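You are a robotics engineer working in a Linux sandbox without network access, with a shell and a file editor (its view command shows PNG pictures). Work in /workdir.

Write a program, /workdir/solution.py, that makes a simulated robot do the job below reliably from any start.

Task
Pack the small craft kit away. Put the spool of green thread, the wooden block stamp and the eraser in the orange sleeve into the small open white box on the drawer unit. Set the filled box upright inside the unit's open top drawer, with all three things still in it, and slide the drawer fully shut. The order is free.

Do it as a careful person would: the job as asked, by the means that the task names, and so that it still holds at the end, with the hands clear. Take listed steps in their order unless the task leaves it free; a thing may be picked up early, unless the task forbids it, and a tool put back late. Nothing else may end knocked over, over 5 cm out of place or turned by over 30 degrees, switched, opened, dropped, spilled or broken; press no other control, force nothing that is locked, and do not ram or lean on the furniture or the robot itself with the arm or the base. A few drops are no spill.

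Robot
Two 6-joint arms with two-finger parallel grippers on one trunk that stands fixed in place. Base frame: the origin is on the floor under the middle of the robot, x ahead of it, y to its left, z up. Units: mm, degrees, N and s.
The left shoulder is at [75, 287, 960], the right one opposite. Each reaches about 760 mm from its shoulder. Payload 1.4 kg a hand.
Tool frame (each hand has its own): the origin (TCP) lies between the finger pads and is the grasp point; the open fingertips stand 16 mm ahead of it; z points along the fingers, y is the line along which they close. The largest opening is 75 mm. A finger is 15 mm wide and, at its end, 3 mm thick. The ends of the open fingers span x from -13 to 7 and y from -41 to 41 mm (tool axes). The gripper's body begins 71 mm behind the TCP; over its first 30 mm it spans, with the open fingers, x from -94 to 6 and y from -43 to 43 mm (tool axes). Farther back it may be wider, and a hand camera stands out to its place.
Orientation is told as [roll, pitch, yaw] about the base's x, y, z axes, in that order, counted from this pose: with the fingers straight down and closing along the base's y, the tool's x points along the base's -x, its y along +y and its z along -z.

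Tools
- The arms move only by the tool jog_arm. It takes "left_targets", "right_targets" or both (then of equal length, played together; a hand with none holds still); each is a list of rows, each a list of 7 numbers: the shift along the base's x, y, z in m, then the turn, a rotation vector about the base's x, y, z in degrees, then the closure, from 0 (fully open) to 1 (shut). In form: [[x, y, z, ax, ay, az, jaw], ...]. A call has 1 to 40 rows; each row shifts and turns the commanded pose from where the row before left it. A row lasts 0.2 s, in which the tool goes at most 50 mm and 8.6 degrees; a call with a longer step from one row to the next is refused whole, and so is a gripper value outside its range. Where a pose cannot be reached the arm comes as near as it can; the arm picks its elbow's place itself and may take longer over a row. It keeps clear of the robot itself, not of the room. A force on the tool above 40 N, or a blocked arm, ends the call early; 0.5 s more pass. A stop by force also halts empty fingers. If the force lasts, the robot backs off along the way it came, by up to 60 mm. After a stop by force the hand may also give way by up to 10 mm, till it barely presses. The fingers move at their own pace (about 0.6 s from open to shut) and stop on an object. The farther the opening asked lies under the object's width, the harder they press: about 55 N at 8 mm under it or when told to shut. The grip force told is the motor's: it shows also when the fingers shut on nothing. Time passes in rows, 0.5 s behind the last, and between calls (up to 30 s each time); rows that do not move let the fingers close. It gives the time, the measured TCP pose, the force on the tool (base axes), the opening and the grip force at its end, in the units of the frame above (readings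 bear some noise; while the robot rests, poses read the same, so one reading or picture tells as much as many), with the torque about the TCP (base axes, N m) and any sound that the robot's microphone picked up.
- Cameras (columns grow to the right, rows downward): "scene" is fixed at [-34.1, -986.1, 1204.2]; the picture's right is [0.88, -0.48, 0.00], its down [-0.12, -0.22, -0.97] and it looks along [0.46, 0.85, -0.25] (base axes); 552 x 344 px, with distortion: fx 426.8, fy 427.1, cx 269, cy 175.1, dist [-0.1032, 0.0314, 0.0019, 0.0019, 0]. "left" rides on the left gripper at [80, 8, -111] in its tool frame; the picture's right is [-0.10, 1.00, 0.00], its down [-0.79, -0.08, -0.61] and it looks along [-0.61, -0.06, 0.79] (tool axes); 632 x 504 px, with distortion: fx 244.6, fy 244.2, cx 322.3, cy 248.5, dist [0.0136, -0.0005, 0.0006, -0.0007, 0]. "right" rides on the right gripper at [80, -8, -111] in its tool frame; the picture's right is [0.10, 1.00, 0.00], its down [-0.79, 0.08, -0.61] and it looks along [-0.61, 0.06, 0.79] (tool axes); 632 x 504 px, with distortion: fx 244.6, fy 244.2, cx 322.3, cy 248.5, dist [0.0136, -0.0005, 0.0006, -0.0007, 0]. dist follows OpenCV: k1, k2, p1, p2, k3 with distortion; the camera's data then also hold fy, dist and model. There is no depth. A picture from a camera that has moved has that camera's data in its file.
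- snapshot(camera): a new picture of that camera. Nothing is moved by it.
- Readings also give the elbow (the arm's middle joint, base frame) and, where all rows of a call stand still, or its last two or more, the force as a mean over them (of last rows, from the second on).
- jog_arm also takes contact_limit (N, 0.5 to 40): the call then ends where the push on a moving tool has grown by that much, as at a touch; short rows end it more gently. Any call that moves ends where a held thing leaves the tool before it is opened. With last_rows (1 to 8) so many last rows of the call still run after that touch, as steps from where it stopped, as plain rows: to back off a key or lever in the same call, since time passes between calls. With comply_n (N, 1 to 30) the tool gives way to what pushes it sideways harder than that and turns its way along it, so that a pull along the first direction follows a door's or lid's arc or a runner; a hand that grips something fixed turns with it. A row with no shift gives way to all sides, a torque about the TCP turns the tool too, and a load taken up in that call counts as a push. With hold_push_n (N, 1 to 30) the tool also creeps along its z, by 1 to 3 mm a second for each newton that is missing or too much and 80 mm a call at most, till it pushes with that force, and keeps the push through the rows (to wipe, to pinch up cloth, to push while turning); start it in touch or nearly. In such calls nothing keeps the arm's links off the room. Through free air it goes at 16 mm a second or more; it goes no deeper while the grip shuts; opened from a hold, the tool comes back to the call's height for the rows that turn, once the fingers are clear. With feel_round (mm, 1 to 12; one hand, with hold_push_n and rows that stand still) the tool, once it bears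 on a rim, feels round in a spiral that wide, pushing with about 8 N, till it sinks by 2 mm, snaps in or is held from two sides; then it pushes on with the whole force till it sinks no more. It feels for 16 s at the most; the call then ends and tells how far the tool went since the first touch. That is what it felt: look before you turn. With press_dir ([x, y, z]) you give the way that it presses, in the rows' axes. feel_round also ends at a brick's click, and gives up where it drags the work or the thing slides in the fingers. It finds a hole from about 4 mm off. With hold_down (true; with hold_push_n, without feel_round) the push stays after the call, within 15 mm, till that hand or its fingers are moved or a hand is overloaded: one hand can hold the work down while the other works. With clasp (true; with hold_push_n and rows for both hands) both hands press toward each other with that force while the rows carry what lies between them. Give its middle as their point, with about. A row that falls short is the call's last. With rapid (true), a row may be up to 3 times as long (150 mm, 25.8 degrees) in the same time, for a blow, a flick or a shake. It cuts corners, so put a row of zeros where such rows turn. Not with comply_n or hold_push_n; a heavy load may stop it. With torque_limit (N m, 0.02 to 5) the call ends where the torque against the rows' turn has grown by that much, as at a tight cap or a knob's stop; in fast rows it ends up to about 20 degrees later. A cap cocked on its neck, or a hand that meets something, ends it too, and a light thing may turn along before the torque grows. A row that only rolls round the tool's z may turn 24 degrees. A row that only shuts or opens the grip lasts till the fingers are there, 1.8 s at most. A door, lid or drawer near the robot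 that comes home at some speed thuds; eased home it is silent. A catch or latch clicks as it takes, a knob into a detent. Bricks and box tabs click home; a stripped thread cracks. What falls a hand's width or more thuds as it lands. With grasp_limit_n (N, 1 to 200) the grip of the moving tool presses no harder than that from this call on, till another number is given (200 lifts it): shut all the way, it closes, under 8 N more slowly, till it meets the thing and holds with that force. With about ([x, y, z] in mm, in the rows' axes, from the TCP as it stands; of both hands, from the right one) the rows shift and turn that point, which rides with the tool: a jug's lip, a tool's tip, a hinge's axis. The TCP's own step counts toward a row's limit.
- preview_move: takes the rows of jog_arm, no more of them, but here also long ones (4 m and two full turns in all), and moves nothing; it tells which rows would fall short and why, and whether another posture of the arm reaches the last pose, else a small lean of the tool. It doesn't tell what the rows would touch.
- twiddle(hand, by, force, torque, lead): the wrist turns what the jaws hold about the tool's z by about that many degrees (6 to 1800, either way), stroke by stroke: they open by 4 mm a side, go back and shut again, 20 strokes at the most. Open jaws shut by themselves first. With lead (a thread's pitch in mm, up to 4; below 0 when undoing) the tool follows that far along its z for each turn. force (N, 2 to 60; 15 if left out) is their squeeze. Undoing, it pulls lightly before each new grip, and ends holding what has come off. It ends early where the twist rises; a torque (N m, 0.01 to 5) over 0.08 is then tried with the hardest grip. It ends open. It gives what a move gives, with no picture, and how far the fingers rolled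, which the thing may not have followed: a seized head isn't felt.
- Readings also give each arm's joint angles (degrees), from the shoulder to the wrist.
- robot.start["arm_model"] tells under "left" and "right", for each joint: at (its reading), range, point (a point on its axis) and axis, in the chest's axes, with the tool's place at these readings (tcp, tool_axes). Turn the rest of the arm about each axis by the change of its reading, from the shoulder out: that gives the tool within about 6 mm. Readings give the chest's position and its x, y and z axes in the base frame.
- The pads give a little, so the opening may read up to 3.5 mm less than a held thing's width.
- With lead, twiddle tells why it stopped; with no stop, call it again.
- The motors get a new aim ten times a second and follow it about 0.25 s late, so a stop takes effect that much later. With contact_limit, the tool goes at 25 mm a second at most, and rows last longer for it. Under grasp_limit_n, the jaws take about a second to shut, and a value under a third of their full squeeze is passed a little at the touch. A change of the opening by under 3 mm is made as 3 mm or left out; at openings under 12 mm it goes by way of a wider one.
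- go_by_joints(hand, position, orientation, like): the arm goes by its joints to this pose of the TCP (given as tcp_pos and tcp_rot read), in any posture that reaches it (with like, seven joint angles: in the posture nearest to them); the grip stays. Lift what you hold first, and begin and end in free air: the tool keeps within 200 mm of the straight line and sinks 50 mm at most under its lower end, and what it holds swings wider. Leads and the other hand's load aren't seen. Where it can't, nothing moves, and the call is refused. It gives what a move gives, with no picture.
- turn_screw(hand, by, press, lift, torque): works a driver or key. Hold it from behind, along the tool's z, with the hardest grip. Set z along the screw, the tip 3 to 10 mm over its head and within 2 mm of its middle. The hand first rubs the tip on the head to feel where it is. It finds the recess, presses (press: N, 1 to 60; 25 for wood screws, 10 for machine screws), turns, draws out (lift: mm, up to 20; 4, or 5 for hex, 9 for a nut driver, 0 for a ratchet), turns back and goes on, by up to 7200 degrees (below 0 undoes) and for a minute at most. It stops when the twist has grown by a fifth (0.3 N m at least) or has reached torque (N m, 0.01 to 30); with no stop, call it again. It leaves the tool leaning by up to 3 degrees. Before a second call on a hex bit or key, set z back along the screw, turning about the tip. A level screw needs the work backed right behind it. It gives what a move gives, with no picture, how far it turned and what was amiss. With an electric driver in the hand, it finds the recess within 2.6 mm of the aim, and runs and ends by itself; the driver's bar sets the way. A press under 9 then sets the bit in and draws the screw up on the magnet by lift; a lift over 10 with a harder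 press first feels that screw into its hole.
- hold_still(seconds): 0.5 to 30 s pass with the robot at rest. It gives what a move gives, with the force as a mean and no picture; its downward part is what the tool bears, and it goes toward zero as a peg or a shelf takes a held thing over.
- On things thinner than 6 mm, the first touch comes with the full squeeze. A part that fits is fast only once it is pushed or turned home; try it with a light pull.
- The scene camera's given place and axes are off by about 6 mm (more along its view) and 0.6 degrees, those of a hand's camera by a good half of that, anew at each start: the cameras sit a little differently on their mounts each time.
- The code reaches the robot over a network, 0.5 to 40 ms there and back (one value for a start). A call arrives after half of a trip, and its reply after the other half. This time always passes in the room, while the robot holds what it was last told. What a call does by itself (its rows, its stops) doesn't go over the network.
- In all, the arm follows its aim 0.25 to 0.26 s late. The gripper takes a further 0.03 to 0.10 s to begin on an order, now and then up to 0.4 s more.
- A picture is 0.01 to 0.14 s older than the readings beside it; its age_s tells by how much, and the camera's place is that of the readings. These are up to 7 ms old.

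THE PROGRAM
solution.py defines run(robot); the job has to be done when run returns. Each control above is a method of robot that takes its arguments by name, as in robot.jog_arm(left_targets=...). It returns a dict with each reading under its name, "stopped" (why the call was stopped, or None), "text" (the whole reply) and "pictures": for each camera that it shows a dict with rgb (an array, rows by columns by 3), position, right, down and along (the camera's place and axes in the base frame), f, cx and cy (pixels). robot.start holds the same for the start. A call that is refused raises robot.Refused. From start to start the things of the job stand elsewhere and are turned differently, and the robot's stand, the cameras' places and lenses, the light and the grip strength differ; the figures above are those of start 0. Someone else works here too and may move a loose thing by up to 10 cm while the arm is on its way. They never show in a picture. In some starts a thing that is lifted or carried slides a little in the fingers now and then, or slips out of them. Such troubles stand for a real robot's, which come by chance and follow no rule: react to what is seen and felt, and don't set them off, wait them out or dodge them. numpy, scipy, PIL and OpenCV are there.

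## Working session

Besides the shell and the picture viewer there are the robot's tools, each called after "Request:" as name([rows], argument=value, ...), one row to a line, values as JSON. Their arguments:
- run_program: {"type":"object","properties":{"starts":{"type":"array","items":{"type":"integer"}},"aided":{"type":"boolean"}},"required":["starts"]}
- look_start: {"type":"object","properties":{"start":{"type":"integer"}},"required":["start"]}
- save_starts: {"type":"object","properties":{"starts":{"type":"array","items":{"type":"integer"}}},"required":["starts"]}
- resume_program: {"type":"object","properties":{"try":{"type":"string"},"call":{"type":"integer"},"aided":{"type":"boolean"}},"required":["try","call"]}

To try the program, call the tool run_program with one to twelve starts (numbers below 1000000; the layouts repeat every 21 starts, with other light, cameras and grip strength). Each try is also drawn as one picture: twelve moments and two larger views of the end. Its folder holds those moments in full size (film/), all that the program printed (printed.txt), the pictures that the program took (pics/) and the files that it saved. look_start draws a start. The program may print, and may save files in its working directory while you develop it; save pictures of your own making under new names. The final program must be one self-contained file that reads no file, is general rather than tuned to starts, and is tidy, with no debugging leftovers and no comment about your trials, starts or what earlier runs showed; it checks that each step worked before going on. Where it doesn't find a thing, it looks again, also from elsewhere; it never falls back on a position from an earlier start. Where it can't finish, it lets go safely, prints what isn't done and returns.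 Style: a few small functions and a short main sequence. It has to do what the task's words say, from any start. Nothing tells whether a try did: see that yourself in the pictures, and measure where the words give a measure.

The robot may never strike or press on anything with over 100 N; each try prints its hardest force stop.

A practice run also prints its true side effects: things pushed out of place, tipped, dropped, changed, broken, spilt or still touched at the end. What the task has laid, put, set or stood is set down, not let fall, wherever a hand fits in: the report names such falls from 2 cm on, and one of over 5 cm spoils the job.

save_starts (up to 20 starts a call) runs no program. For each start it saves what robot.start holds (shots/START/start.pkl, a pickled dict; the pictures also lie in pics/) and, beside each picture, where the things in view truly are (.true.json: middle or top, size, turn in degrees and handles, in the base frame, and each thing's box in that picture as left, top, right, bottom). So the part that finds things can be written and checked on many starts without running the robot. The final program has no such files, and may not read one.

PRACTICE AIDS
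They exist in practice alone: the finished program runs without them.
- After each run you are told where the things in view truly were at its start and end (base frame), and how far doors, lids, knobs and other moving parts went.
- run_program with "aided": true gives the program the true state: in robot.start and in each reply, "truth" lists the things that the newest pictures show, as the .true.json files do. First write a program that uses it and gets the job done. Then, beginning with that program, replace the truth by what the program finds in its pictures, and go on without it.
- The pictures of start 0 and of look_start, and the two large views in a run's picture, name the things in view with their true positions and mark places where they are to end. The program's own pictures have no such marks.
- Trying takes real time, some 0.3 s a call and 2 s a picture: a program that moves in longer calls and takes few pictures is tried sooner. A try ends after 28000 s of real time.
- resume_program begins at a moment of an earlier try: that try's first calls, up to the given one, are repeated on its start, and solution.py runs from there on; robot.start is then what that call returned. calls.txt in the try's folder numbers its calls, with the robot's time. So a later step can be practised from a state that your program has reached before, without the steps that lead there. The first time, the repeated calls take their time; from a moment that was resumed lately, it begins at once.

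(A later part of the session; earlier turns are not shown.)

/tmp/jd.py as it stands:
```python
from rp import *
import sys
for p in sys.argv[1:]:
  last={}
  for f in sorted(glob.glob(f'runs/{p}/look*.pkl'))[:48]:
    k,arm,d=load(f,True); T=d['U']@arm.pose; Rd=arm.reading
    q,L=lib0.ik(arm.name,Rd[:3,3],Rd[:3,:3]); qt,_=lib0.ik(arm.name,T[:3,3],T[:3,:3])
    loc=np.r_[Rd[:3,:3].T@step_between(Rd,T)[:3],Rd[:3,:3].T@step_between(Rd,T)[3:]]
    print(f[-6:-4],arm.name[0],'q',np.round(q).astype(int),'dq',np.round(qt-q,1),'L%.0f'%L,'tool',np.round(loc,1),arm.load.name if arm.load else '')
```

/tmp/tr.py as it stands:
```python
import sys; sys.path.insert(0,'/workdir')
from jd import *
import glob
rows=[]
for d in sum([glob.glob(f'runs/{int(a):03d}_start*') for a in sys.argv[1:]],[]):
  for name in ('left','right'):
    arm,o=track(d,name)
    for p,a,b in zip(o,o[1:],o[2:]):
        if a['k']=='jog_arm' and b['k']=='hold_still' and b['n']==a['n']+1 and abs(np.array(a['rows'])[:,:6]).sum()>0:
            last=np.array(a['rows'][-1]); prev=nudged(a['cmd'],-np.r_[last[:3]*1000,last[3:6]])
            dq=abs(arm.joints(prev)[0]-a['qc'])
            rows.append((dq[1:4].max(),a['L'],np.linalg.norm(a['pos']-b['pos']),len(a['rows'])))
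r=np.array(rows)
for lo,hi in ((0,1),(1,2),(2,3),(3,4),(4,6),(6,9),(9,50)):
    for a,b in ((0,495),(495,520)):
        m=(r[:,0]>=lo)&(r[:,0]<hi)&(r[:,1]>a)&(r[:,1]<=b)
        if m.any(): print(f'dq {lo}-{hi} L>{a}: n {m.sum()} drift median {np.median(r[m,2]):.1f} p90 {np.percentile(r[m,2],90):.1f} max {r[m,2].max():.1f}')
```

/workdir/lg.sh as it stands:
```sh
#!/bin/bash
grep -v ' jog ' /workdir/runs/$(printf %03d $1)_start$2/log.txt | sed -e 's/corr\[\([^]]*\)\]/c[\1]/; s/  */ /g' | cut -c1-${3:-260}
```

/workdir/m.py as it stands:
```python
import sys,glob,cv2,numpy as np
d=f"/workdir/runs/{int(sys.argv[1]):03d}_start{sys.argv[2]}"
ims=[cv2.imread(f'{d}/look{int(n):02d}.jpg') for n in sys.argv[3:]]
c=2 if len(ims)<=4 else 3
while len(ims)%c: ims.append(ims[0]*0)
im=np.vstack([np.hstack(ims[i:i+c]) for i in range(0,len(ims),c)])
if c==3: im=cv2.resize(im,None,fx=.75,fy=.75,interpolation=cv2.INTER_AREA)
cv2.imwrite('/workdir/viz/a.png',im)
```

Request:
run_program(starts=[7,28,49,4], aided=true)

```text
start 7: the program ran to its end; ended at 1221 s after 643 calls; force stops 0; side effects: thread spool on the floor; picture: runs/032_start7/film.png
truly, at the start (base frame, mm): thread spool middle [734.0, -218.0, 801.0], turned -173.0 degrees; storage box middle [707.0, -48.0, 802.0], turned -6.0 degrees; wood block stamp middle [734.0, -148.0, 793.0], turned 160.0 degrees; eraser middle [683.0, 158.0, 786.0], turned -176.0 degrees; top craft drawer unit drawer inside top [591.0, -30.0, 649.0], turned -90.0 degrees; top craft drawer unit drawer middle [508.0, -30.0, 680.0], slid to 240.0 (shut 0.0, open 335.0); punch plunger middle [509.0, -380.0, 800.0], slid to -0.0 (shut 0.0, open 16.0); punch lever middle [541.0, -380.0, 808.0], turned to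 -9.0 degrees (shut -9.0, open 2.0); circle punch middle [541.0, -380.0, 784.0], turned -90.0 degrees
truly, at the end (base frame, mm): top craft drawer unit drawer middle [748.0, -30.0, 680.0], slid to -0.0 (shut 0.0, open 335.0); punch plunger middle [509.0, -380.0, 800.0], slid to -0.0 (shut 0.0, open 16.0); punch lever middle [541.0, -380.0, 808.0], turned to -9.0 degrees (shut -9.0, open 2.0); circle punch middle [541.0, -380.0, 784.0], turned -90.0 degrees
truly, parts that move: top craft drawer unit drawer slides from 0 (shut) to 335 (open) mm: 240 at the start, -0 to 240 on the way, -0 at the end; punch plunger slides from 0 (shut) to 16 (open) mm: -0 at the start, -0 to -0 on the way, -0 at the end; punch lever turns from -9 (shut) to 2 (open) degrees: -9 at the start, -9 to -9 on the way, -9 at the end; press crank turns from 0 (shut) to 360 (open) degrees: 0 at the start, 0 to 0 on the way, 0 at the end; press roller turns from 0 (shut) to 360 (open) degrees: 0 at the start, 0 to 0 on the way, 0 at the end; stapler arm turns from 0 (shut) to 9 (open) degrees: -0 at the start, -0 to -0 on the way, -0 at the end; second craft drawer unit drawer slides from 0 (shut) to 335 (open) mm: 0 at the start, 0 to 0 on the way, 0 at the end; third craft drawer unit drawer slides from 0 (shut) to 335 (open) mm: 0 at the start, 0 to 0 on the way, 0 at the end
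Not done: the spool was not seen in the box

start 28: the program crashed; ended at 109 s after 50 calls; force stops 0; side effects: none; picture: runs/032_start28/film.png
truly, at the start (base frame, mm): thread spool middle [734.0, -218.0, 801.0], turned -173.0 degrees; storage box middle [707.0, -48.0, 802.0], turned -6.0 degrees; wood block stamp middle [734.0, -148.0, 793.0], turned 160.0 degrees; eraser middle [683.0, 158.0, 786.0], turned -176.0 degrees; top craft drawer unit drawer inside top [591.0, -30.0, 649.0], turned -90.0 degrees; top craft drawer unit drawer middle [508.0, -30.0, 680.0], slid to 240.0 (shut 0.0, open 335.0); punch plunger middle [509.0, -380.0, 800.0], slid to -0.0 (shut 0.0, open 16.0); punch lever middle [541.0, -380.0, 808.0], turned to -9.0 degrees (shut -9.0, open 2.0); orange card strip middle [525.0, -590.0, 760.0], its own corners [[457.0, -619.0, 760.0], [597.0, -606.0, 760.0], [593.0, -562.0, 760.0], [453.0, -574.0, 760.0]], 100% lying open; circle punch middle [541.0, -380.0, 784.0], turned -90.0 degrees; brown kraft card middle [535.0, -715.0, 760.0], its own corners [[458.0, -764.0, 760.0], [606.0, -771.0, 760.0], [612.0, -667.0, 760.0], [464.0, -659.0, 760.0]], 100% lying open
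truly, at the end (base frame, mm): thread spool middle [734.0, -218.0, 801.0], turned -173.0 degrees; storage box middle [800.0, -75.0, 802.0], turned -7.0 degrees; wood block stamp middle [776.0, -140.0, 793.0], turned 174.0 degrees; eraser middle [683.0, 158.0, 786.0], turned -176.0 degrees; top craft drawer unit drawer inside top [591.0, -30.0, 649.0], turned -90.0 degrees; top craft drawer unit drawer middle [508.0, -30.0, 680.0], slid to 240.0 (shut 0.0, open 335.0); punch lever middle [541.0, -380.0, 808.0], turned to -9.0 degrees (shut -9.0, open 2.0); circle punch middle [541.0, -380.0, 784.0], turned -90.0 degrees; punch plunger middle [509.0, -380.0, 800.0], slid to -0.0 (shut 0.0, open 16.0); press crank middle [699.0, -535.0, 863.0], turned to 0.0 degrees (shut 0.0, open 360.0); press roller middle [825.0, -535.0, 831.0], turned to 0.0 degrees (shut 0.0, open 360.0); embossing press middle [825.0, -535.0, 819.0], turned -90.0 degrees
truly, parts that move: top craft drawer unit drawer slides from 0 (shut) to 335 (open) mm: 240 at the start, 240 to 240 on the way, 240 at the end; punch plunger slides from 0 (shut) to 16 (open) mm: -0 at the start, -0 to -0 on the way, -0 at the end; punch lever turns from -9 (shut) to 2 (open) degrees: -9 at the start, -9 to -9 on the way, -9 at the end; press crank turns from 0 (shut) to 360 (open) degrees: 0 at the start, 0 to 0 on the way, 0 at the end; press roller turns from 0 (shut) to 360 (open) degrees: 0 at the start, 0 to 0 on the way, 0 at the end; stapler arm turns from 0 (shut) to 9 (open) degrees: -0 at the start, -0 to -0 on the way, -0 at the end; second craft drawer unit drawer slides from 0 (shut) to 335 (open) mm: 0 at the start, 0 to 0 on the way, 0 at the end; third craft drawer unit drawer slides from 0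 (shut) to 335 (open) mm: 0 at the start, 0 to 0 on the way, 0 at the end
Traceback (most recent call last):
  File "solution.py", line 1648, in run
    try: _run(_Rob(robot))
         ~~~~^^^^^^^^^^^^^
  File "solution.py", line 1553, in run
    persist(kit, pack, 26, [])
    ~~~~~~~^^^^^^^^^^^^^^^^^^^
  File "solution.py", line 1540, in persist
    if step(kit, *args):
       ~~~~^^^^^^^^^^^^
  File "solution.py", line 1674, in pack
    for thing in kit.stamp, kit.eraser: _push_out(kit, thing, goal)
                                        ~~~~~~~~~^^^^^^^^^^^^^^^^^^
  File "solution.py", line 1658, in _push_out
    r = np.linalg.norm(thing.pose[:2, 3] - arm.foot[:2])
                       ~~~~~~~~~~^^^^^^^
TypeError: 'NoneType' object is not subscriptable

start 49: the program ran to its end; ended at 776 s after 456 calls; force stops 1, the hardest at 40 N; side effects: none; picture: runs/032_start49/film.png
truly, at the start (base frame, mm): thread spool middle [734.0, -218.0, 801.0], turned -173.0 degrees; storage box middle [707.0, -48.0, 802.0], turned -6.0 degrees; wood block stamp middle [734.0, -148.0, 793.0], turned 160.0 degrees; eraser middle [683.0, 158.0, 786.0], turned -176.0 degrees; top craft drawer unit drawer inside top [591.0, -30.0, 649.0], turned -90.0 degrees; top craft drawer unit drawer middle [508.0, -30.0, 680.0], slid to 240.0 (shut 0.0, open 335.0); punch plunger middle [509.0, -380.0, 800.0], slid to -0.0 (shut 0.0, open 16.0); punch lever middle [541.0, -380.0, 808.0], turned to -9.0 degrees (shut -9.0, open 2.0); orange card strip middle [525.0, -590.0, 760.0], its own corners [[457.0, -619.0, 760.0], [597.0, -606.0, 760.0], [593.0, -562.0, 760.0], [453.0, -574.0, 760.0]], 100% lying open; circle punch middle [541.0, -380.0, 784.0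], turned -90.0 degrees; brown kraft card middle [535.0, -715.0, 760.0], its own corners [[458.0, -764.0, 760.0], [606.0, -771.0, 760.0], [612.0, -667.0, 760.0], [464.0, -659.0, 760.0]], 100% lying open
truly, at the end (base frame, mm): thread spool middle [754.0, -101.0, 674.0], turned 118.0 degrees; storage box middle [732.0, -64.0, 671.0], turned -91.0 degrees; top craft drawer unit drawer middle [748.0, -30.0, 680.0], slid to -0.0 (shut 0.0, open 335.0); punch plunger middle [509.0, -380.0, 800.0], slid to -0.0 (shut 0.0, open 16.0); punch lever middle [541.0, -380.0, 808.0], turned to -9.0 degrees (shut -9.0, open 2.0); circle punch middle [541.0, -380.0, 784.0], turned -90.0 degrees
truly, parts that move: top craft drawer unit drawer slides from 0 (shut) to 335 (open) mm: 240 at the start, -0 to 240 on the way, -0 at the end; punch plunger slides from 0 (shut) to 16 (open) mm: -0 at the start, -0 to -0 on the way, -0 at the end; punch lever turns from -9 (shut) to 2 (open) degrees: -9 at the start, -9 to -9 on the way, -9 at the end; second craft drawer unit drawer slides from 0 (shut) to 335 (open) mm: 0 at the start, 0 to 0 on the way, 0 at the end; press crank turns from 0 (shut) to 360 (open) degrees: 0 at the start, 0 to 0 on the way, 0 at the end; press roller turns from 0 (shut) to 360 (open) degrees: 0 at the start, 0 to 0 on the way, 0 at the end; third craft drawer unit drawer slides from 0 (shut) to 335 (open) mm: 0 at the start, 0 to 0 on the way, 0 at the end; stapler arm turns from 0 (shut) to 9 (open) degrees: -0 at the start, -0 to -0 on the way, -0 at the end
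Starting afresh: the right arm stopped: stopped in row 2 (right hand): the force on the tool passed its limit at 40 N (the readings are from after the stop); the commanded pose is now the measured one
The kit is packed away.

start 4: the program ran to its end; ended at 1060 s after 581 calls; force stops 0; side effects: none; picture: runs/032_start4/film.png
truly, at the start (base frame, mm): thread spool middle [709.0, -176.0, 801.0], turned 94.0 degrees; storage box middle [678.0, -19.0, 802.0], turned -137.0 degrees; wood block stamp middle [616.0, -177.0, 793.0], turned 100.0 degrees; eraser middle [730.0, 96.0, 786.0], turned 169.0 degrees; top craft drawer unit drawer inside top [541.0, -30.0, 649.0], turned -90.0 degrees; top craft drawer unit drawer middle [458.0, -30.0, 680.0], slid to 240.0 (shut 0.0, open 335.0); punch plunger middle [459.0, -380.0, 800.0], slid to -0.0 (shut 0.0, open 16.0); punch lever middle [491.0, -380.0, 808.0], turned to -9.0 degrees (shut -9.0, open 2.0); circle punch middle [491.0, -380.0, 784.0], turned -90.0 degrees
truly, at the end (base frame, mm): thread spool middle [728.0, -19.0, 674.0], turned 49.0 degrees; storage box middle [710.0, 13.0, 671.0], turned -75.0 degrees; wood block stamp middle [705.0, 40.0, 678.0], turned 105.0 degrees; eraser middle [706.0, 34.0, 659.0], turned -87.0 degrees; top craft drawer unit drawer middle [698.0, -30.0, 680.0], slid to -0.0 (shut 0.0, open 335.0); punch plunger middle [459.0, -380.0, 800.0], slid to -0.0 (shut 0.0, open 16.0); punch lever middle [491.0, -380.0, 808.0], turned to -9.0 degrees (shut -9.0, open 2.0); circle punch middle [491.0, -380.0, 784.0], turned -90.0 degrees
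truly, parts that move: top craft drawer unit drawer slides from 0 (shut) to 335 (open) mm: 240 at the start, -0 to 240 on the way, -0 at the end; punch plunger slides from 0 (shut) to 16 (open) mm: -0 at the start, -0 to -0 on the way, -0 at the end; punch lever turns from -9 (shut) to 2 (open) degrees: -9 at the start, -9 to -9 on the way, -9 at the end; second craft drawer unit drawer slides from 0 (shut) to 335 (open) mm: 0 at the start, 0 to 0 on the way, 0 at the end; press crank turns from 0 (shut) to 360 (open) degrees: 0 at the start, 0 to 0 on the way, 0 at the end; press roller turns from 0 (shut) to 360 (open) degrees: 0 at the start, 0 to 0 on the way, 0 at the end; third craft drawer unit drawer slides from 0 (shut) to 335 (open) mm: 0 at the start, 0 to 0 on the way, 0 at the end; stapler arm turns from 0 (shut) to 9 (open) degrees: -0 at the start, -0 to -0 on the way, -0 at the end
The kit is packed away.
```

```bash
cd /workdir && python sm.py 32 | cut -c1-260; python /tmp/tr.py 32
```

```text
032_start28 L1:era? L2:era? L3:era? L4:era? L5:era? L6:era? L7:era? L8:era? L9:era? L10:era? L11:era? L12:era? <12|set up stamp 734.8193129111768 162.28575885761492> 
[ 109| 104] Traceback (most recent call last): 
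 File "solution.py", line 1648, in run 
 try: _run(_Rob(robot)) 
 ~~~~^^^^^^^^^^^^^ 
 File "solution.py", line 1553, in run 
 persist(kit, pack, 26, []) 
 ~~~~~~~^^^^^^^^^^^^^^^^^^^ 
 File "solution.py", line 1540, in persist 
 if step(kit, *args): 
 ~~~~^^^^^^^^^^^^ 
 File "solution.py", line 1674, in pack 
 for thing in kit.stamp, kit.eraser: _push_out(kit, thing, goal) 
 ~~~~~~~~~^^^^^^^^^^^^^^^^^^ 
 File "solution.py", line 1658, in _push_out 
 r = np.linalg.norm(thing.pose[:2, 3] - arm.foot[:2]) 
 ~~~~~~~~~~^^^^^^^ 
TypeError: 'NoneType' object is not subscriptable 
 [ 109| 104] 
032_start4 <12|set up stamp 727.1246545719858 -88.75603289002964> <21|set up eraser 730.6394962924569 181.13606007012288> 
  21|DRAG stamp 
  24|DRAG stamp 
  27|DRAG stamp 
  30|DRAG stamp 
  33|DRAG spool 
  36|DRAG spool 
  39|box>rer r t55 w3 g-2 c28 
  44|era>rer l t65 w22 g-14 c10 
  49|box>wer l t40 w3 g-0 c18 
  54|era>box r t30 w22 g0 c10 
  59|box>rer r t40 w3 g-0 c27 
  64|box>wer r t40 w3 g-0 c12 
  69|DRAG stamp 
  72|sta>box r t40 w32 g-6 c10 
  77|spo>rer r t55 w28 g-1 c26 
  82|spo>box l t30 w28 g0 c5 !#577 heard: click <93|The kit is packed away.> [ 1060| 859]
032_start49 L1:corr[3.8, 14.0, 7.8] L2:erae(24,2,0 y-2),corr[6.8, 18.7, 3.8] L3:erae(24,3,0 y-2) L6:erae(24,3,0 y-2) <6|set up stamp 731.3296822291616 -42.169049396074826> L7:erae(24,3,0 y-1) L8:erae(21,4,0 y0) <15|set up eraser 726.329661155966 181.1495822468
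  15|box>rer r t65 w3 g-6 c33 
  21|sta>rer r t65 w32 g-11 c9 !#138 stopped in row 2 (right hand): the force on the tool passed  <22|Starting afresh: the right arm stopped: stopped in row 2 (right hand): the force on the tool passed its limit at 40 N (the readings are from after the stop); 
  24|sta>rer r t65 w32 g-17 c10 
  29|era>rer l t60 w22 g-3 c10 
  34|box>wer l t55 w3 g-3 c16 
  39|spo>rer r t55 w28 g-1 c14 
  44|sta>rer r t60 w32 g-2 c10 
  49|sta>box r t35 w32 g-3 c5 
  54|spo>rer r t50 w28 g-1 c25 L57:spoe(10,-3,-6 y0) L58:spoe(11,-3,-4 y0) 
  59|era>box l t50 w22 g-2 c10 
  64|spo>box r t35 w28 g-4 c2 !#451 heard: click <72|The kit is packed away.> [ 776| 706] 
032_start7 L1:era? L2:era? L3:era? L4:era? L5:era? L6:era? L7:era? <12|set up stamp 731.1084252499985 145.31722735204892> <21|set up eraser 712.3143934096264 181.28945102117632> 
  21|DRAG stamp 
  24|DRAG stamp 
  27|DRAG stamp !#169 heard: thud L30:spo? L31:spo? L32:spo? L33:spo? L34:spo? L35:spo? L36:spo? L37:spo? 
  37|DRAG stamp L38:spo? L39:spo? L40:spo? L41:spo? L42:spo? L43:spo? L44:spo? L45:spo? L46:spo? L47:spo? 
  47|box>rer r t65 w3 g-10 c33 L48:spo? L49:spo? L50:spo? L51:spo? L52:spo? L53:spo? L54:spo? L55:spo? L56:spo? L57:spo? L58:spo? L59:spo? 
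  59|sta>rer r t60 w32 g-21 c10 L60:spo? L61:spo? L62:spo? L63:spo? L64:spo? L65:spo? L66:spo? L67:spo? L68:spo? L69:spo? L70:spo? L71:spo? 
  71|era>rer l t60 w22 g-5 c10 L72:spo? L73:spo? L74:spo? L75:spo? L76:spo? L77:spo? L78:spo? L79:spo? L80:spo? L81:spo? L82:spo? L83:spo? 
  83|sta>box r t60 w32 g-1 c5 L84:spo? L85:spo? L86:spo? L87:spo? L88:spo? L89:spo? L90:spo? L91:spo? L92:spo? L93:spo? L94:spo? L95:spo? 
  95|era>box l t60 w22 g-1 c7 L96:spo? L97:spo? L98:spo? L99:spo? L100:spo? L101:spo? L102:spo? L103:spo? L104:spo? L105:spo? L106:spo? L107:spo? L108:spo? L109:spo? L110:spo? L111:spo? L112:spo? L113:spo? L114:spo? L115:spo? 
  115|box>wer r t55 w3 g-5 c17 L116:spo? L117:spo? L118:spo? L119:spo? L120:spo? L121:spo? L122:spo? L123:spo? L124:spo? L125:spo? L126:spo? L127:spo? L128:spo? L129:spo? L130:spo? L131:spo? L132:spo? L133:spo? L134:spo? L135:spo? L136:spo? L137:spo? !#639 hea
dq 0-1 L>0: n 20 drift median 0.3 p90 0.9 max 2.0
dq 0-1 L>495: n 5 drift median 0.2 p90 0.4 max 0.4
dq 1-2 L>0: n 96 drift median 0.3 p90 0.8 max 2.1
dq 1-2 L>495: n 30 drift median 0.3 p90 1.2 max 3.3
dq 2-3 L>0: n 78 drift median 0.2 p90 1.1 max 5.0
dq 2-3 L>495: n 22 drift median 0.4 p90 2.1 max 4.1
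dq 3-4 L>0: n 20 drift median 0.3 p90 0.9 max 1.2
dq 3-4 L>495: n 11 drift median 0.2 p90 1.2 max 1.3
dq 4-6 L>0: n 24 drift median 0.3 p90 0.4 max 2.9
dq 4-6 L>495: n 3 drift median 0.3 p90 2.5 max 3.0
dq 6-9 L>0: n 1 drift median 0.0 p90 0.0 max 0.0
```

```bash
cd /workdir && python m.py 32 28 1 2 3 4 5 6; cat rp.py; ./lg.sh 32 28 250 | head -8
```

```text
from dv import *
class R: pass
def load(f,after=False):
    d=pickle.load(open(f,'rb')); st=d['after' if after else 'state']
    r=R(); r.start=start(0); r.snapshot=lambda camera:{'pictures':{camera:d['data']}}
    k=Kit(r); base=st['base']; k.arms=[Arm(r,n,base) for n in('left','right')]
    k.room=[Body("robot", Shape(1, [(-200, -430, 0), (164, 430, 922)]), base),Body("desk and wall", Shape(1, [(-300, -900, -780), (600, -215, -15)],[(-300, -900, -780), (600, -275, 120)],[(-400, 400, -780), (600, 900, 900)]), np.eye(4))]
    for n,p in st['bodies'].items(): getattr(k,n).pose=p
    for b in k.things:
        if 'extra' in st: b.doubt,b.inside=st['extra'][b.name]
        else: k.shift(b,b.pose); b.doubt=2.5
    for a in k.arms:
        a.__dict__.update(st['arms'][a.name])
        if 'sighted' in st['arms'][a.name]: a.sighted_at=level(z=100)@a.reading if a.sighted else None
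        if a.load: a.load=getattr(k,a.load)
    for a in k.arms: a.rest=lambda:None
    arm=[a for a in k.arms if a.name==d['arm']][0]; k.busy=arm
    if not after and arm.mount is None: pass
    return k,arm,d
def tpose(d,n):
    t=d['truth'].get(NAMES[n])
    return None if not t or d['U'] is None else inverse(d['U'])@level(*t['centre'],t['yaw'])
def lk(run,s,n): return f'runs/{run:03d}_start{s}/look{n:02d}.pkl'

def beliefs(k,d):
    out=[]
    for b in k.things:
        s=b.name[:3]+('+' if b.seen else '-')
        if hasattr(b,'report'): s+='[%.0f %.0f %.0f]'%tuple(np.array(b.report)*10); del b.report
        T=tpose(d,b.name)
        if b.pose is None: s+='None'
        elif T is not None: s+='e(%.0f,%.0f,%.0f y%.0f%s)'%(*(b.pose-T)[:3,3],0 if b is k.spool else (yaw_of(b.pose)-yaw_of(T)+90)%180-90,'' if b.pose[2,2]>.99 else ' L%.0f'%np.degrees(np.arccos(b.pose[2,2])))
        out.append(s)
    return ' '.join(out)
def replay(f,draw=False):
    k,arm,d=load(f); before=arm.pose; t=time.time(); pic=k.look(arm)
    print(f[5:-4],'%.1fs'%(time.time()-t),np.round(step_between(before,arm.pose),1),beliefs(k,d),'dr%.0f'%k.drawer.pose[0,3],flush=True)
    return show(pic,arm.pose@arm.mount,k.placed())[::-1,::-1] if draw else None
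if __name__=='__main__':
    import sys
    ims=[replay(lk(int(sys.argv[1]),sys.argv[2],int(n)),True) for n in sys.argv[3:]]
    c=2 if len(ims)<=4 else 3
    while len(ims)%c: ims.append(ims[0]*0)
    im=np.vstack([np.hstack(ims[i:i+c]) for i in range(0,len(ims),c)])
    cv2.imwrite('viz/a.png',im if c==2 else cv2.resize(im,None,fx=.75,fy=.75,interpolation=cv2.INTER_AREA))
[ 14| 24] LOOK 1 r (-44,-72,220 t41 h23) c[ -1.6 -11.5 7.8 1. -1.9 3.5] box+[8 7 9](79,-16,22 y174)e(3,2,0 y-0) sta+[8 10 10](105,-118,14 y160)e(2,-0,0 y-0) era- spo+[8 9 10](105,-189,22 y68)e(2,-1,1 y0) dr-240
[ 21| 30] LOOK 2 r (-2,-45,165 t45 h20) c[-0.3 -0.8 -0.2 -0.2 0.1 0.1] box+[8 7 9](77,-16,22 y174)e(1,2,0 y-0) sta+[8 9 10](105,-119,14 y160)e(2,-1,0 y0) era- spo+[8 9 10](106,-190,22 y68)e(3,-2,1 y0) dr-240
[ 24| 33] LOOK 3 r (-2,-45,143 t45 h19) c[ 0. -0.4 -1. 0. 0. 0.1] box+[8 7 9](77,-16,22 y174)e(1,2,0 y-0) sta+[8 10 10](105,-119,14 y160)e(2,-1,0 y-0) era- spo+[8 9 10](106,-190,22 y68)e(3,-2,1 y0) dr-240
[ 36| 44] LOOK 4 l (-52,83,200 t45 h-27) c[-2.8 -8.1 3.2 0.7 -1.2 -0.4] box+[8 7 9](79,-17,22 y174)e(3,1,0 y0) sta+[7 9 7](104,-119,14 y159)e(1,-1,0 y-1) era-[9 9 4] spo+[8 9 10](106,-190,22 y67)e(3,-2,1 y0) dr-240
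[ 41| 50] LOOK 5 l (69,151,122 t56 h-18) c[-1.6 -0.4 -2.9 0.1 -0.4 0.2] box+[8 7 8](79,-15,22 y174)e(3,3,0 y0) sta-[5 4 2](104,-119,14 y159)e(1,-1,0 y-1) era- spo+[7 9 7](107,-189,22 y67)e(4,-1,1 y0) dr-240
[ 54| 58] LOOK 6 r (66,-136,123 t55 h10) c[ 1.4 -1.6 2.8 -0.5 -0.4 -0. ] box+[9 8 7](79,-15,22 y174)e(3,3,0 y-0) sta+[8 10 10](105,-118,14 y159)e(2,-0,0 y-1) era-[5 4 6] spo+[8 9 10](106,-189,22 y67)e(3,-1,1 y0) dr-240
[ 60| 63] LOOK 7 r (-36,70,113 t50 h31) c[-2.8 2.1 -4.3 0.1 0. 0.2] box+[8 7 8](80,-17,22 y174)e(4,1,0 y-0) sta-[0 -1 0](105,-118,14 y159)e(2,-0,0 y-1) era- spo-[0 -1 0](106,-189,22 y67)e(3,-1,1 y0) dr-240
[ 64| 68] LOOK 8 r (12,-130,119 t40 h11) c[ 3.3 1.6 2.3 0.7 0. -0.1] box+[9 8 9](80,-15,22 y174)e(4,3,0 y-0) sta+[9 10 10](104,-118,14 y159)e(1,-0,0 y-1) era- spo+[8 9 10](105,-189,22 y67)e(2,-1,1 y0) dr-240
```

View /workdir/viz/a.png

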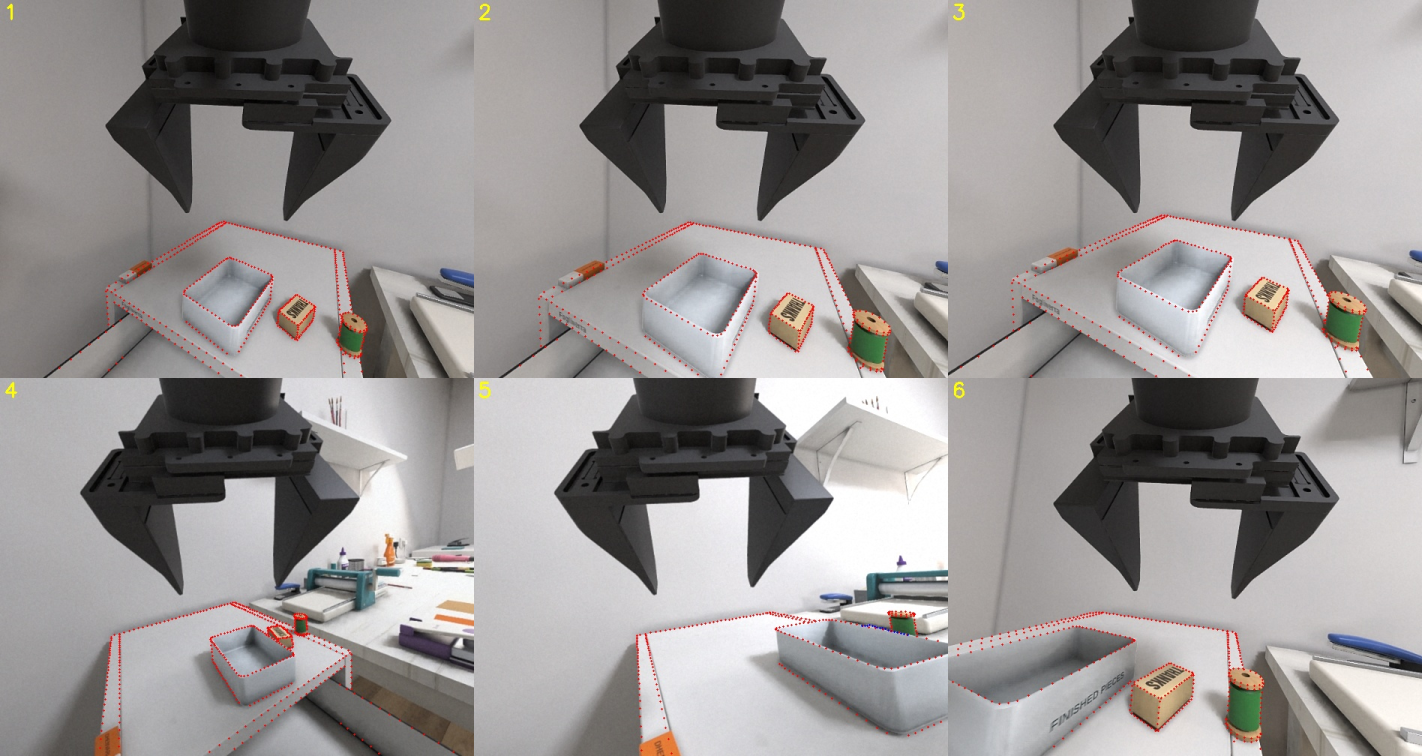

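```bash
cd /workdir && awk '/LOOK 27 /,/LOOK 30 /' runs/032_start7/log.txt | sed -e 's/  */ /g; s/box[+-].* sta/sta/; s/ era.* spo/ spo/' | cut -c1-190;  awk '/LOOK 22 /,/LOOK 23 /' runs/032_start49/log.txt | sed -e 's/  */ /g' | cut -c1-230; grep CARRY runs/032_start49/log.txt | sed -n 2,3p; python - <<'E'
import cv2,numpy as np
a=[cv2.imread(f'/workdir/runs/032_start7/look{n}.jpg') for n in (28,29,30)]+[cv2.imread('/workdir/runs/032_start49/look22.jpg')]
cv2.imwrite('/workdir/viz/a.png',np.vstack([np.hstack(a[:2]),np.hstack(a[2:])]))
E
```

```text
[ 332| 290] LOOK 27 r (17,-175,138 t46 h10) corr[ 5. -0.6 0.8 1.1 -0.4 0.6] sta+[8 10 10](154,-150,13 y158)e(2,0,0 y-0) spo+[8 9 10](95,-199,22 y82)e(4,-1,0 y0) dr-240
[ 332| 290] DRAG stamp
[ 336| 292] #158 jog r n3 d[0. 0. 0.] r0 -> [ 649.6 -201. 909.5] F[ 4.4 0.4 -0.7] gap 0.0 
[ 340| 295] #159 jog r n20 d[122.9 27.6 -64. ] r54 -> [ 772. -173.6 858.2] F[-5.4 -1.9 1.4] gap 0.0 
[ 341| 297] LOOK 28 r (136,-150,86 t62 h-31) corr[-3.9 -1.2 -0.4 -1.1 0.4 -0.3] sta+[7 10 10](155,-150,13 y157)e(3,-0,0 y-1) spo+[7 9 10](95,-200,22 y82)e(4,-2,0 y0) dr-240
[ 343| 299] #162 jog r n4 d[ 5.3 -1.9 -35. ] r2 -> [ 779.4 -171.9 828.7] F[1.2 0. 1.8] gap 0.0 
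[ 344| 299] #163 jog r n1 d[-0.5 -1.1 7.9] r1 -> [ 776.9 -172.4 823.9] F[ 8.4 1.3 -1.7] gap 0.0 
[ 344| 299] lower to (142,-150,52 t62 h-31) left [ 1.1 -0.5 -0.5 -0.2 0.1 -0.2]
[ 345| 301] LOOK 29 r (139,-147,51 t62 h-31) corr[-1.4 2.4 -0.8 -0.2 -0.1 0.1] sta+[8 9 10](155,-150,13 y158)e(3,-0,0 y-0) spo+[7 10 10](96,-201,22 y82)e(5,-3,0 y0) dr-240
[ 347| 303] #166 jog r n1 d[ -2.9 -3.4 -15.2] r2 -> [ 776.9 -175.8 820.5] F[-14.3 -2.6 1.9] gap 0.0 
[ 348| 304] #167 jog r n1 d[ 0. 2.7 -12.5] r1 -> [ 777.1 -174.3 811.6] F[-9.5 -1.5 3. ] gap 0.0 
[ 348| 304] lower to (142,-150,38 t62 h-31) left [ 1.9 -0.8 -1.9 -0.1 0.3 0.2]
[ 357| 312] #168 jog r n40 d[-36.6 -10. 2.8] r1 -> [ 739.9 -181.8 798. ] F[ 9. 1.6 -2.9] gap 0.0 
[ 360| 315] #169 jog r n12 d[-22. -3.8 -0.2] r0 -> [ 713.9 -187.2 790.9] F[ 6.7 1.9 -2.5] gap 0.0 heard: thud
[ 361| 316] #170 jog r n4 d[-0.3 -0. 76.8] r0 -> [ 713.8 -188.1 865.8] F[-2.2 1. -2.9] gap 0.0 
[ 363| 317] #171 jog r n3 d[0. 0. 0.] r0 -> [ 714. -188.5 867.1] F[ 3.3 0.8 -1.3] gap 74.8 
[ 367| 320] #172 jog r n20 d[-67.3 -10.4 37.6] r54 -> [ 648.5 -200.2 909.6] F[7.6 0.4 2. ] gap 74.8 
[ 368| 323] LOOK 30 r (16,-176,137 t46 h9) corr[ 5.5 -2.6 -0.4 1.4 -0.3 0.3] sta+[8 10 10](154,-151,14 y158)e(1,-1,1 y-0) spo-[3 0 10] dr-240
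[ 255| 242] LOOK 22 r (114,-104,111 t66 h1) corr[-0.9 -2.7 2.5 0.1 -0.4 -0.1] box+[7 6 3](74,36,23 y0)e(3,2,1 y-2) sta+[7 9 8](134,-109,14 y153)e(1,-1,0 y0) era-[0 -1 0](135,174,6 y170)e(2,1,-0 y0) spo+[7 9 6](105,-190,21 y11)e(2,
[ 257| 243] #136 jog r n3 d[ 0.7 2. -6.7] r2 -> [ 751.5 -128.4 880. ] F[-15.8 -4.8 0.2] gap 74.9 
[ 259| 244] #137 jog r n8 d[ -1. -2.5 -71.4] r1 -> [ 750.2 -129.8 812.2] F[-12.2 -4.3 3.2] gap 74.9 
[ 259| 244] lower to (117,-103,38 t65 h1) left [ 0.6 0.6 -2. -0.1 -0.1 -0.1]
[ 261| 245] #138 jog r n2 d[ 1.3 2.9 -23. ] r1 -> [ 749.8 -127.9 785.9] F[-3.3 -0.8 -0.2] gap 74.9 stopped in row 2 (right hand): the force on the tool passed its limit at 40 N (the readings are from after the stop); the commanded
[ 261| 245] lower to (117,-103,13 t65 h1) left [ 1. -1.3 -0.7 0.2 -0.4 0. ]
[ 261| 245] PRINT Starting afresh: the right arm stopped: stopped in row 2 (right hand): the force on the tool passed its limit at 40 N (the readings are from after the stop); the commanded pose is now the measured one
[ 262| 246] #139 jog r n7 d[ 0.9 0.3 116.7] r1 -> [ 750.6 -128.2 891.2] F[ 4.5 0.9 -1.6] gap 74.9 
[ 265| 248] #140 jog r n12 d[-138.3 92.9 35.9] r33 -> [615.6 -39.3 931.2] F[11.7 6.3 1.8] gap 74.9 
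[ 266| 252] LOOK 23 r (-17,-13,156 t45 h26) corr[ 2. 2. -2.9 1.1 0. -0.4] box+[8 7 9](71,35,23 y2)e(0,1,1 y-0) sta+[8 10 10](134,-108,14 y153)e(1,-0,0 y-0) era+[8 10 10](135,175,6 y170)e(2,2,-0 y0) spo+[7 9 5](104,-190,21 y8)e(1,-
[  248| 235] CARRY stamp nearer right from (116,-102,13 t65 h1) w32 gap75 g-11 to (24,-99,13 t65 h-30) v-30 c9
[  273| 261] CARRY stamp nearer right from (117,-103,13 t65 h0) w32 gap75 g-17 to (24,-99,13 t65 h-30) v-35 c10
```

View /workdir/viz/a.png

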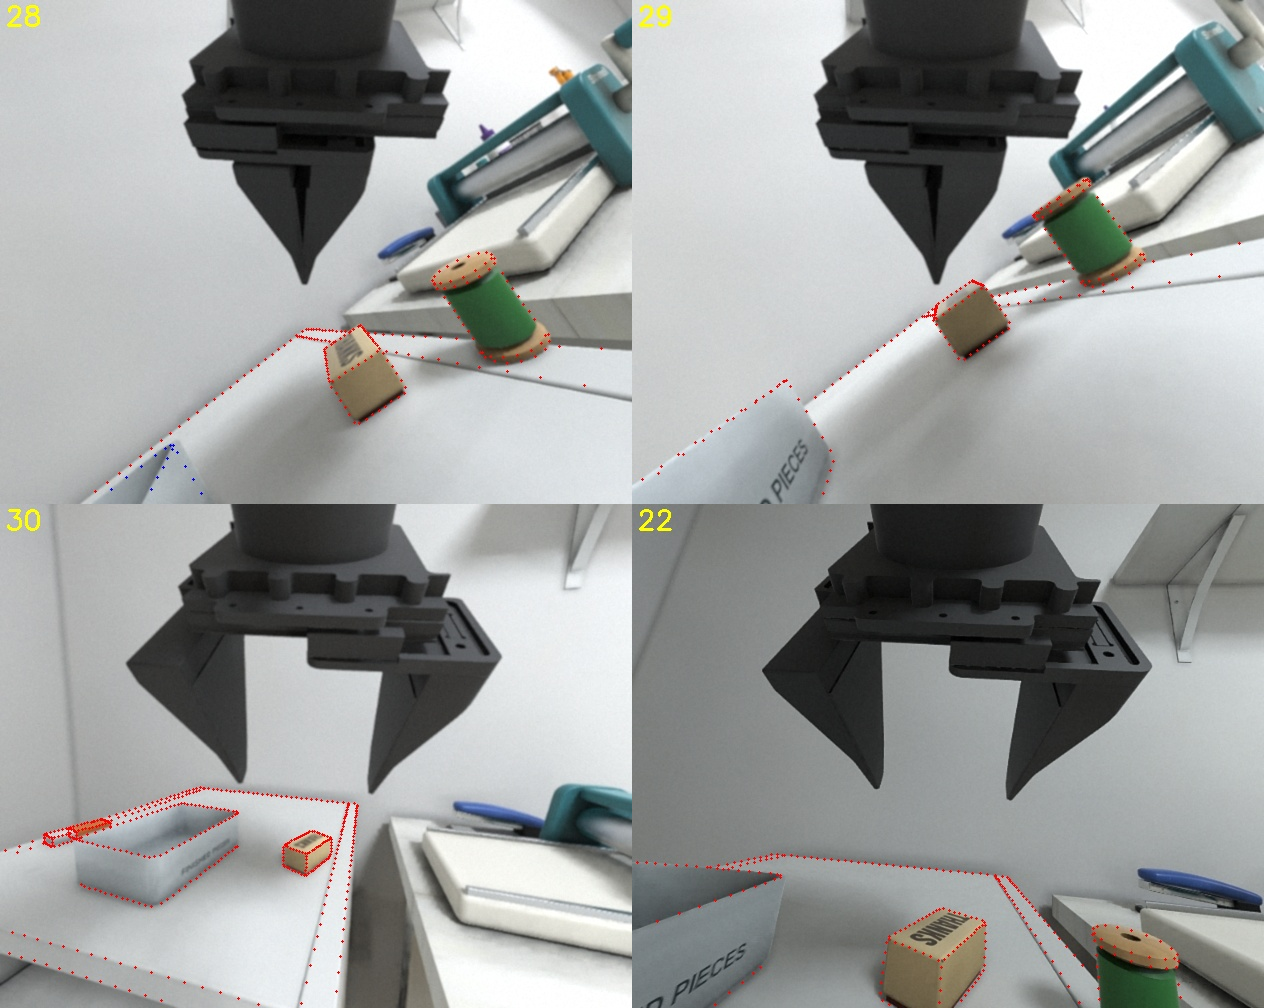

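```bash
cd /workdir && ls && wc -l parts/* && cat build.py ed.py
```

```text
build.py
core.py
debug.py
dev.py
devfit.py
dl.py
dv.py
ed.py
exp1.py
exp_drag.py
inject.py
inject2.py
inject3.py
jd.py
kin.py
lg.sh
lib0.py
m.py
mc.py
parts
pics
policies.py
rp.py
runs
shots
sim_plan.py
sm.py
solution.py
start0
tools_mont.py
tools_sum.py
viz
  225 parts/p1_shapes.py
  194 parts/p2_vision.py
  276 parts/p3_arm.py
  256 parts/p4_kit.py
  295 parts/p5_plan.py
  315 parts/p6_task.py
 1561 total
import glob,sys
core=''.join(open(f).read() for f in sorted(glob.glob('/workdir/parts/p*.py')))
open('/workdir/core.py','w').write(core)
if len(sys.argv)>1:
    open('/workdir/solution.py','w').write(core+''.join('\n'+open(f).read() for f in sys.argv[1:] if f!='final'))
def sub(f,a,b,n=1):
    f='/workdir/parts/'+{1:'p1_shapes',2:'p2_vision',3:'p3_arm',4:'p4_kit',5:'p5_plan',6:'p6_task'}[f]+'.py'
    s=open(f).read(); assert a in s,(f,a); open(f,'w').write(s.replace(a,b,n))
```

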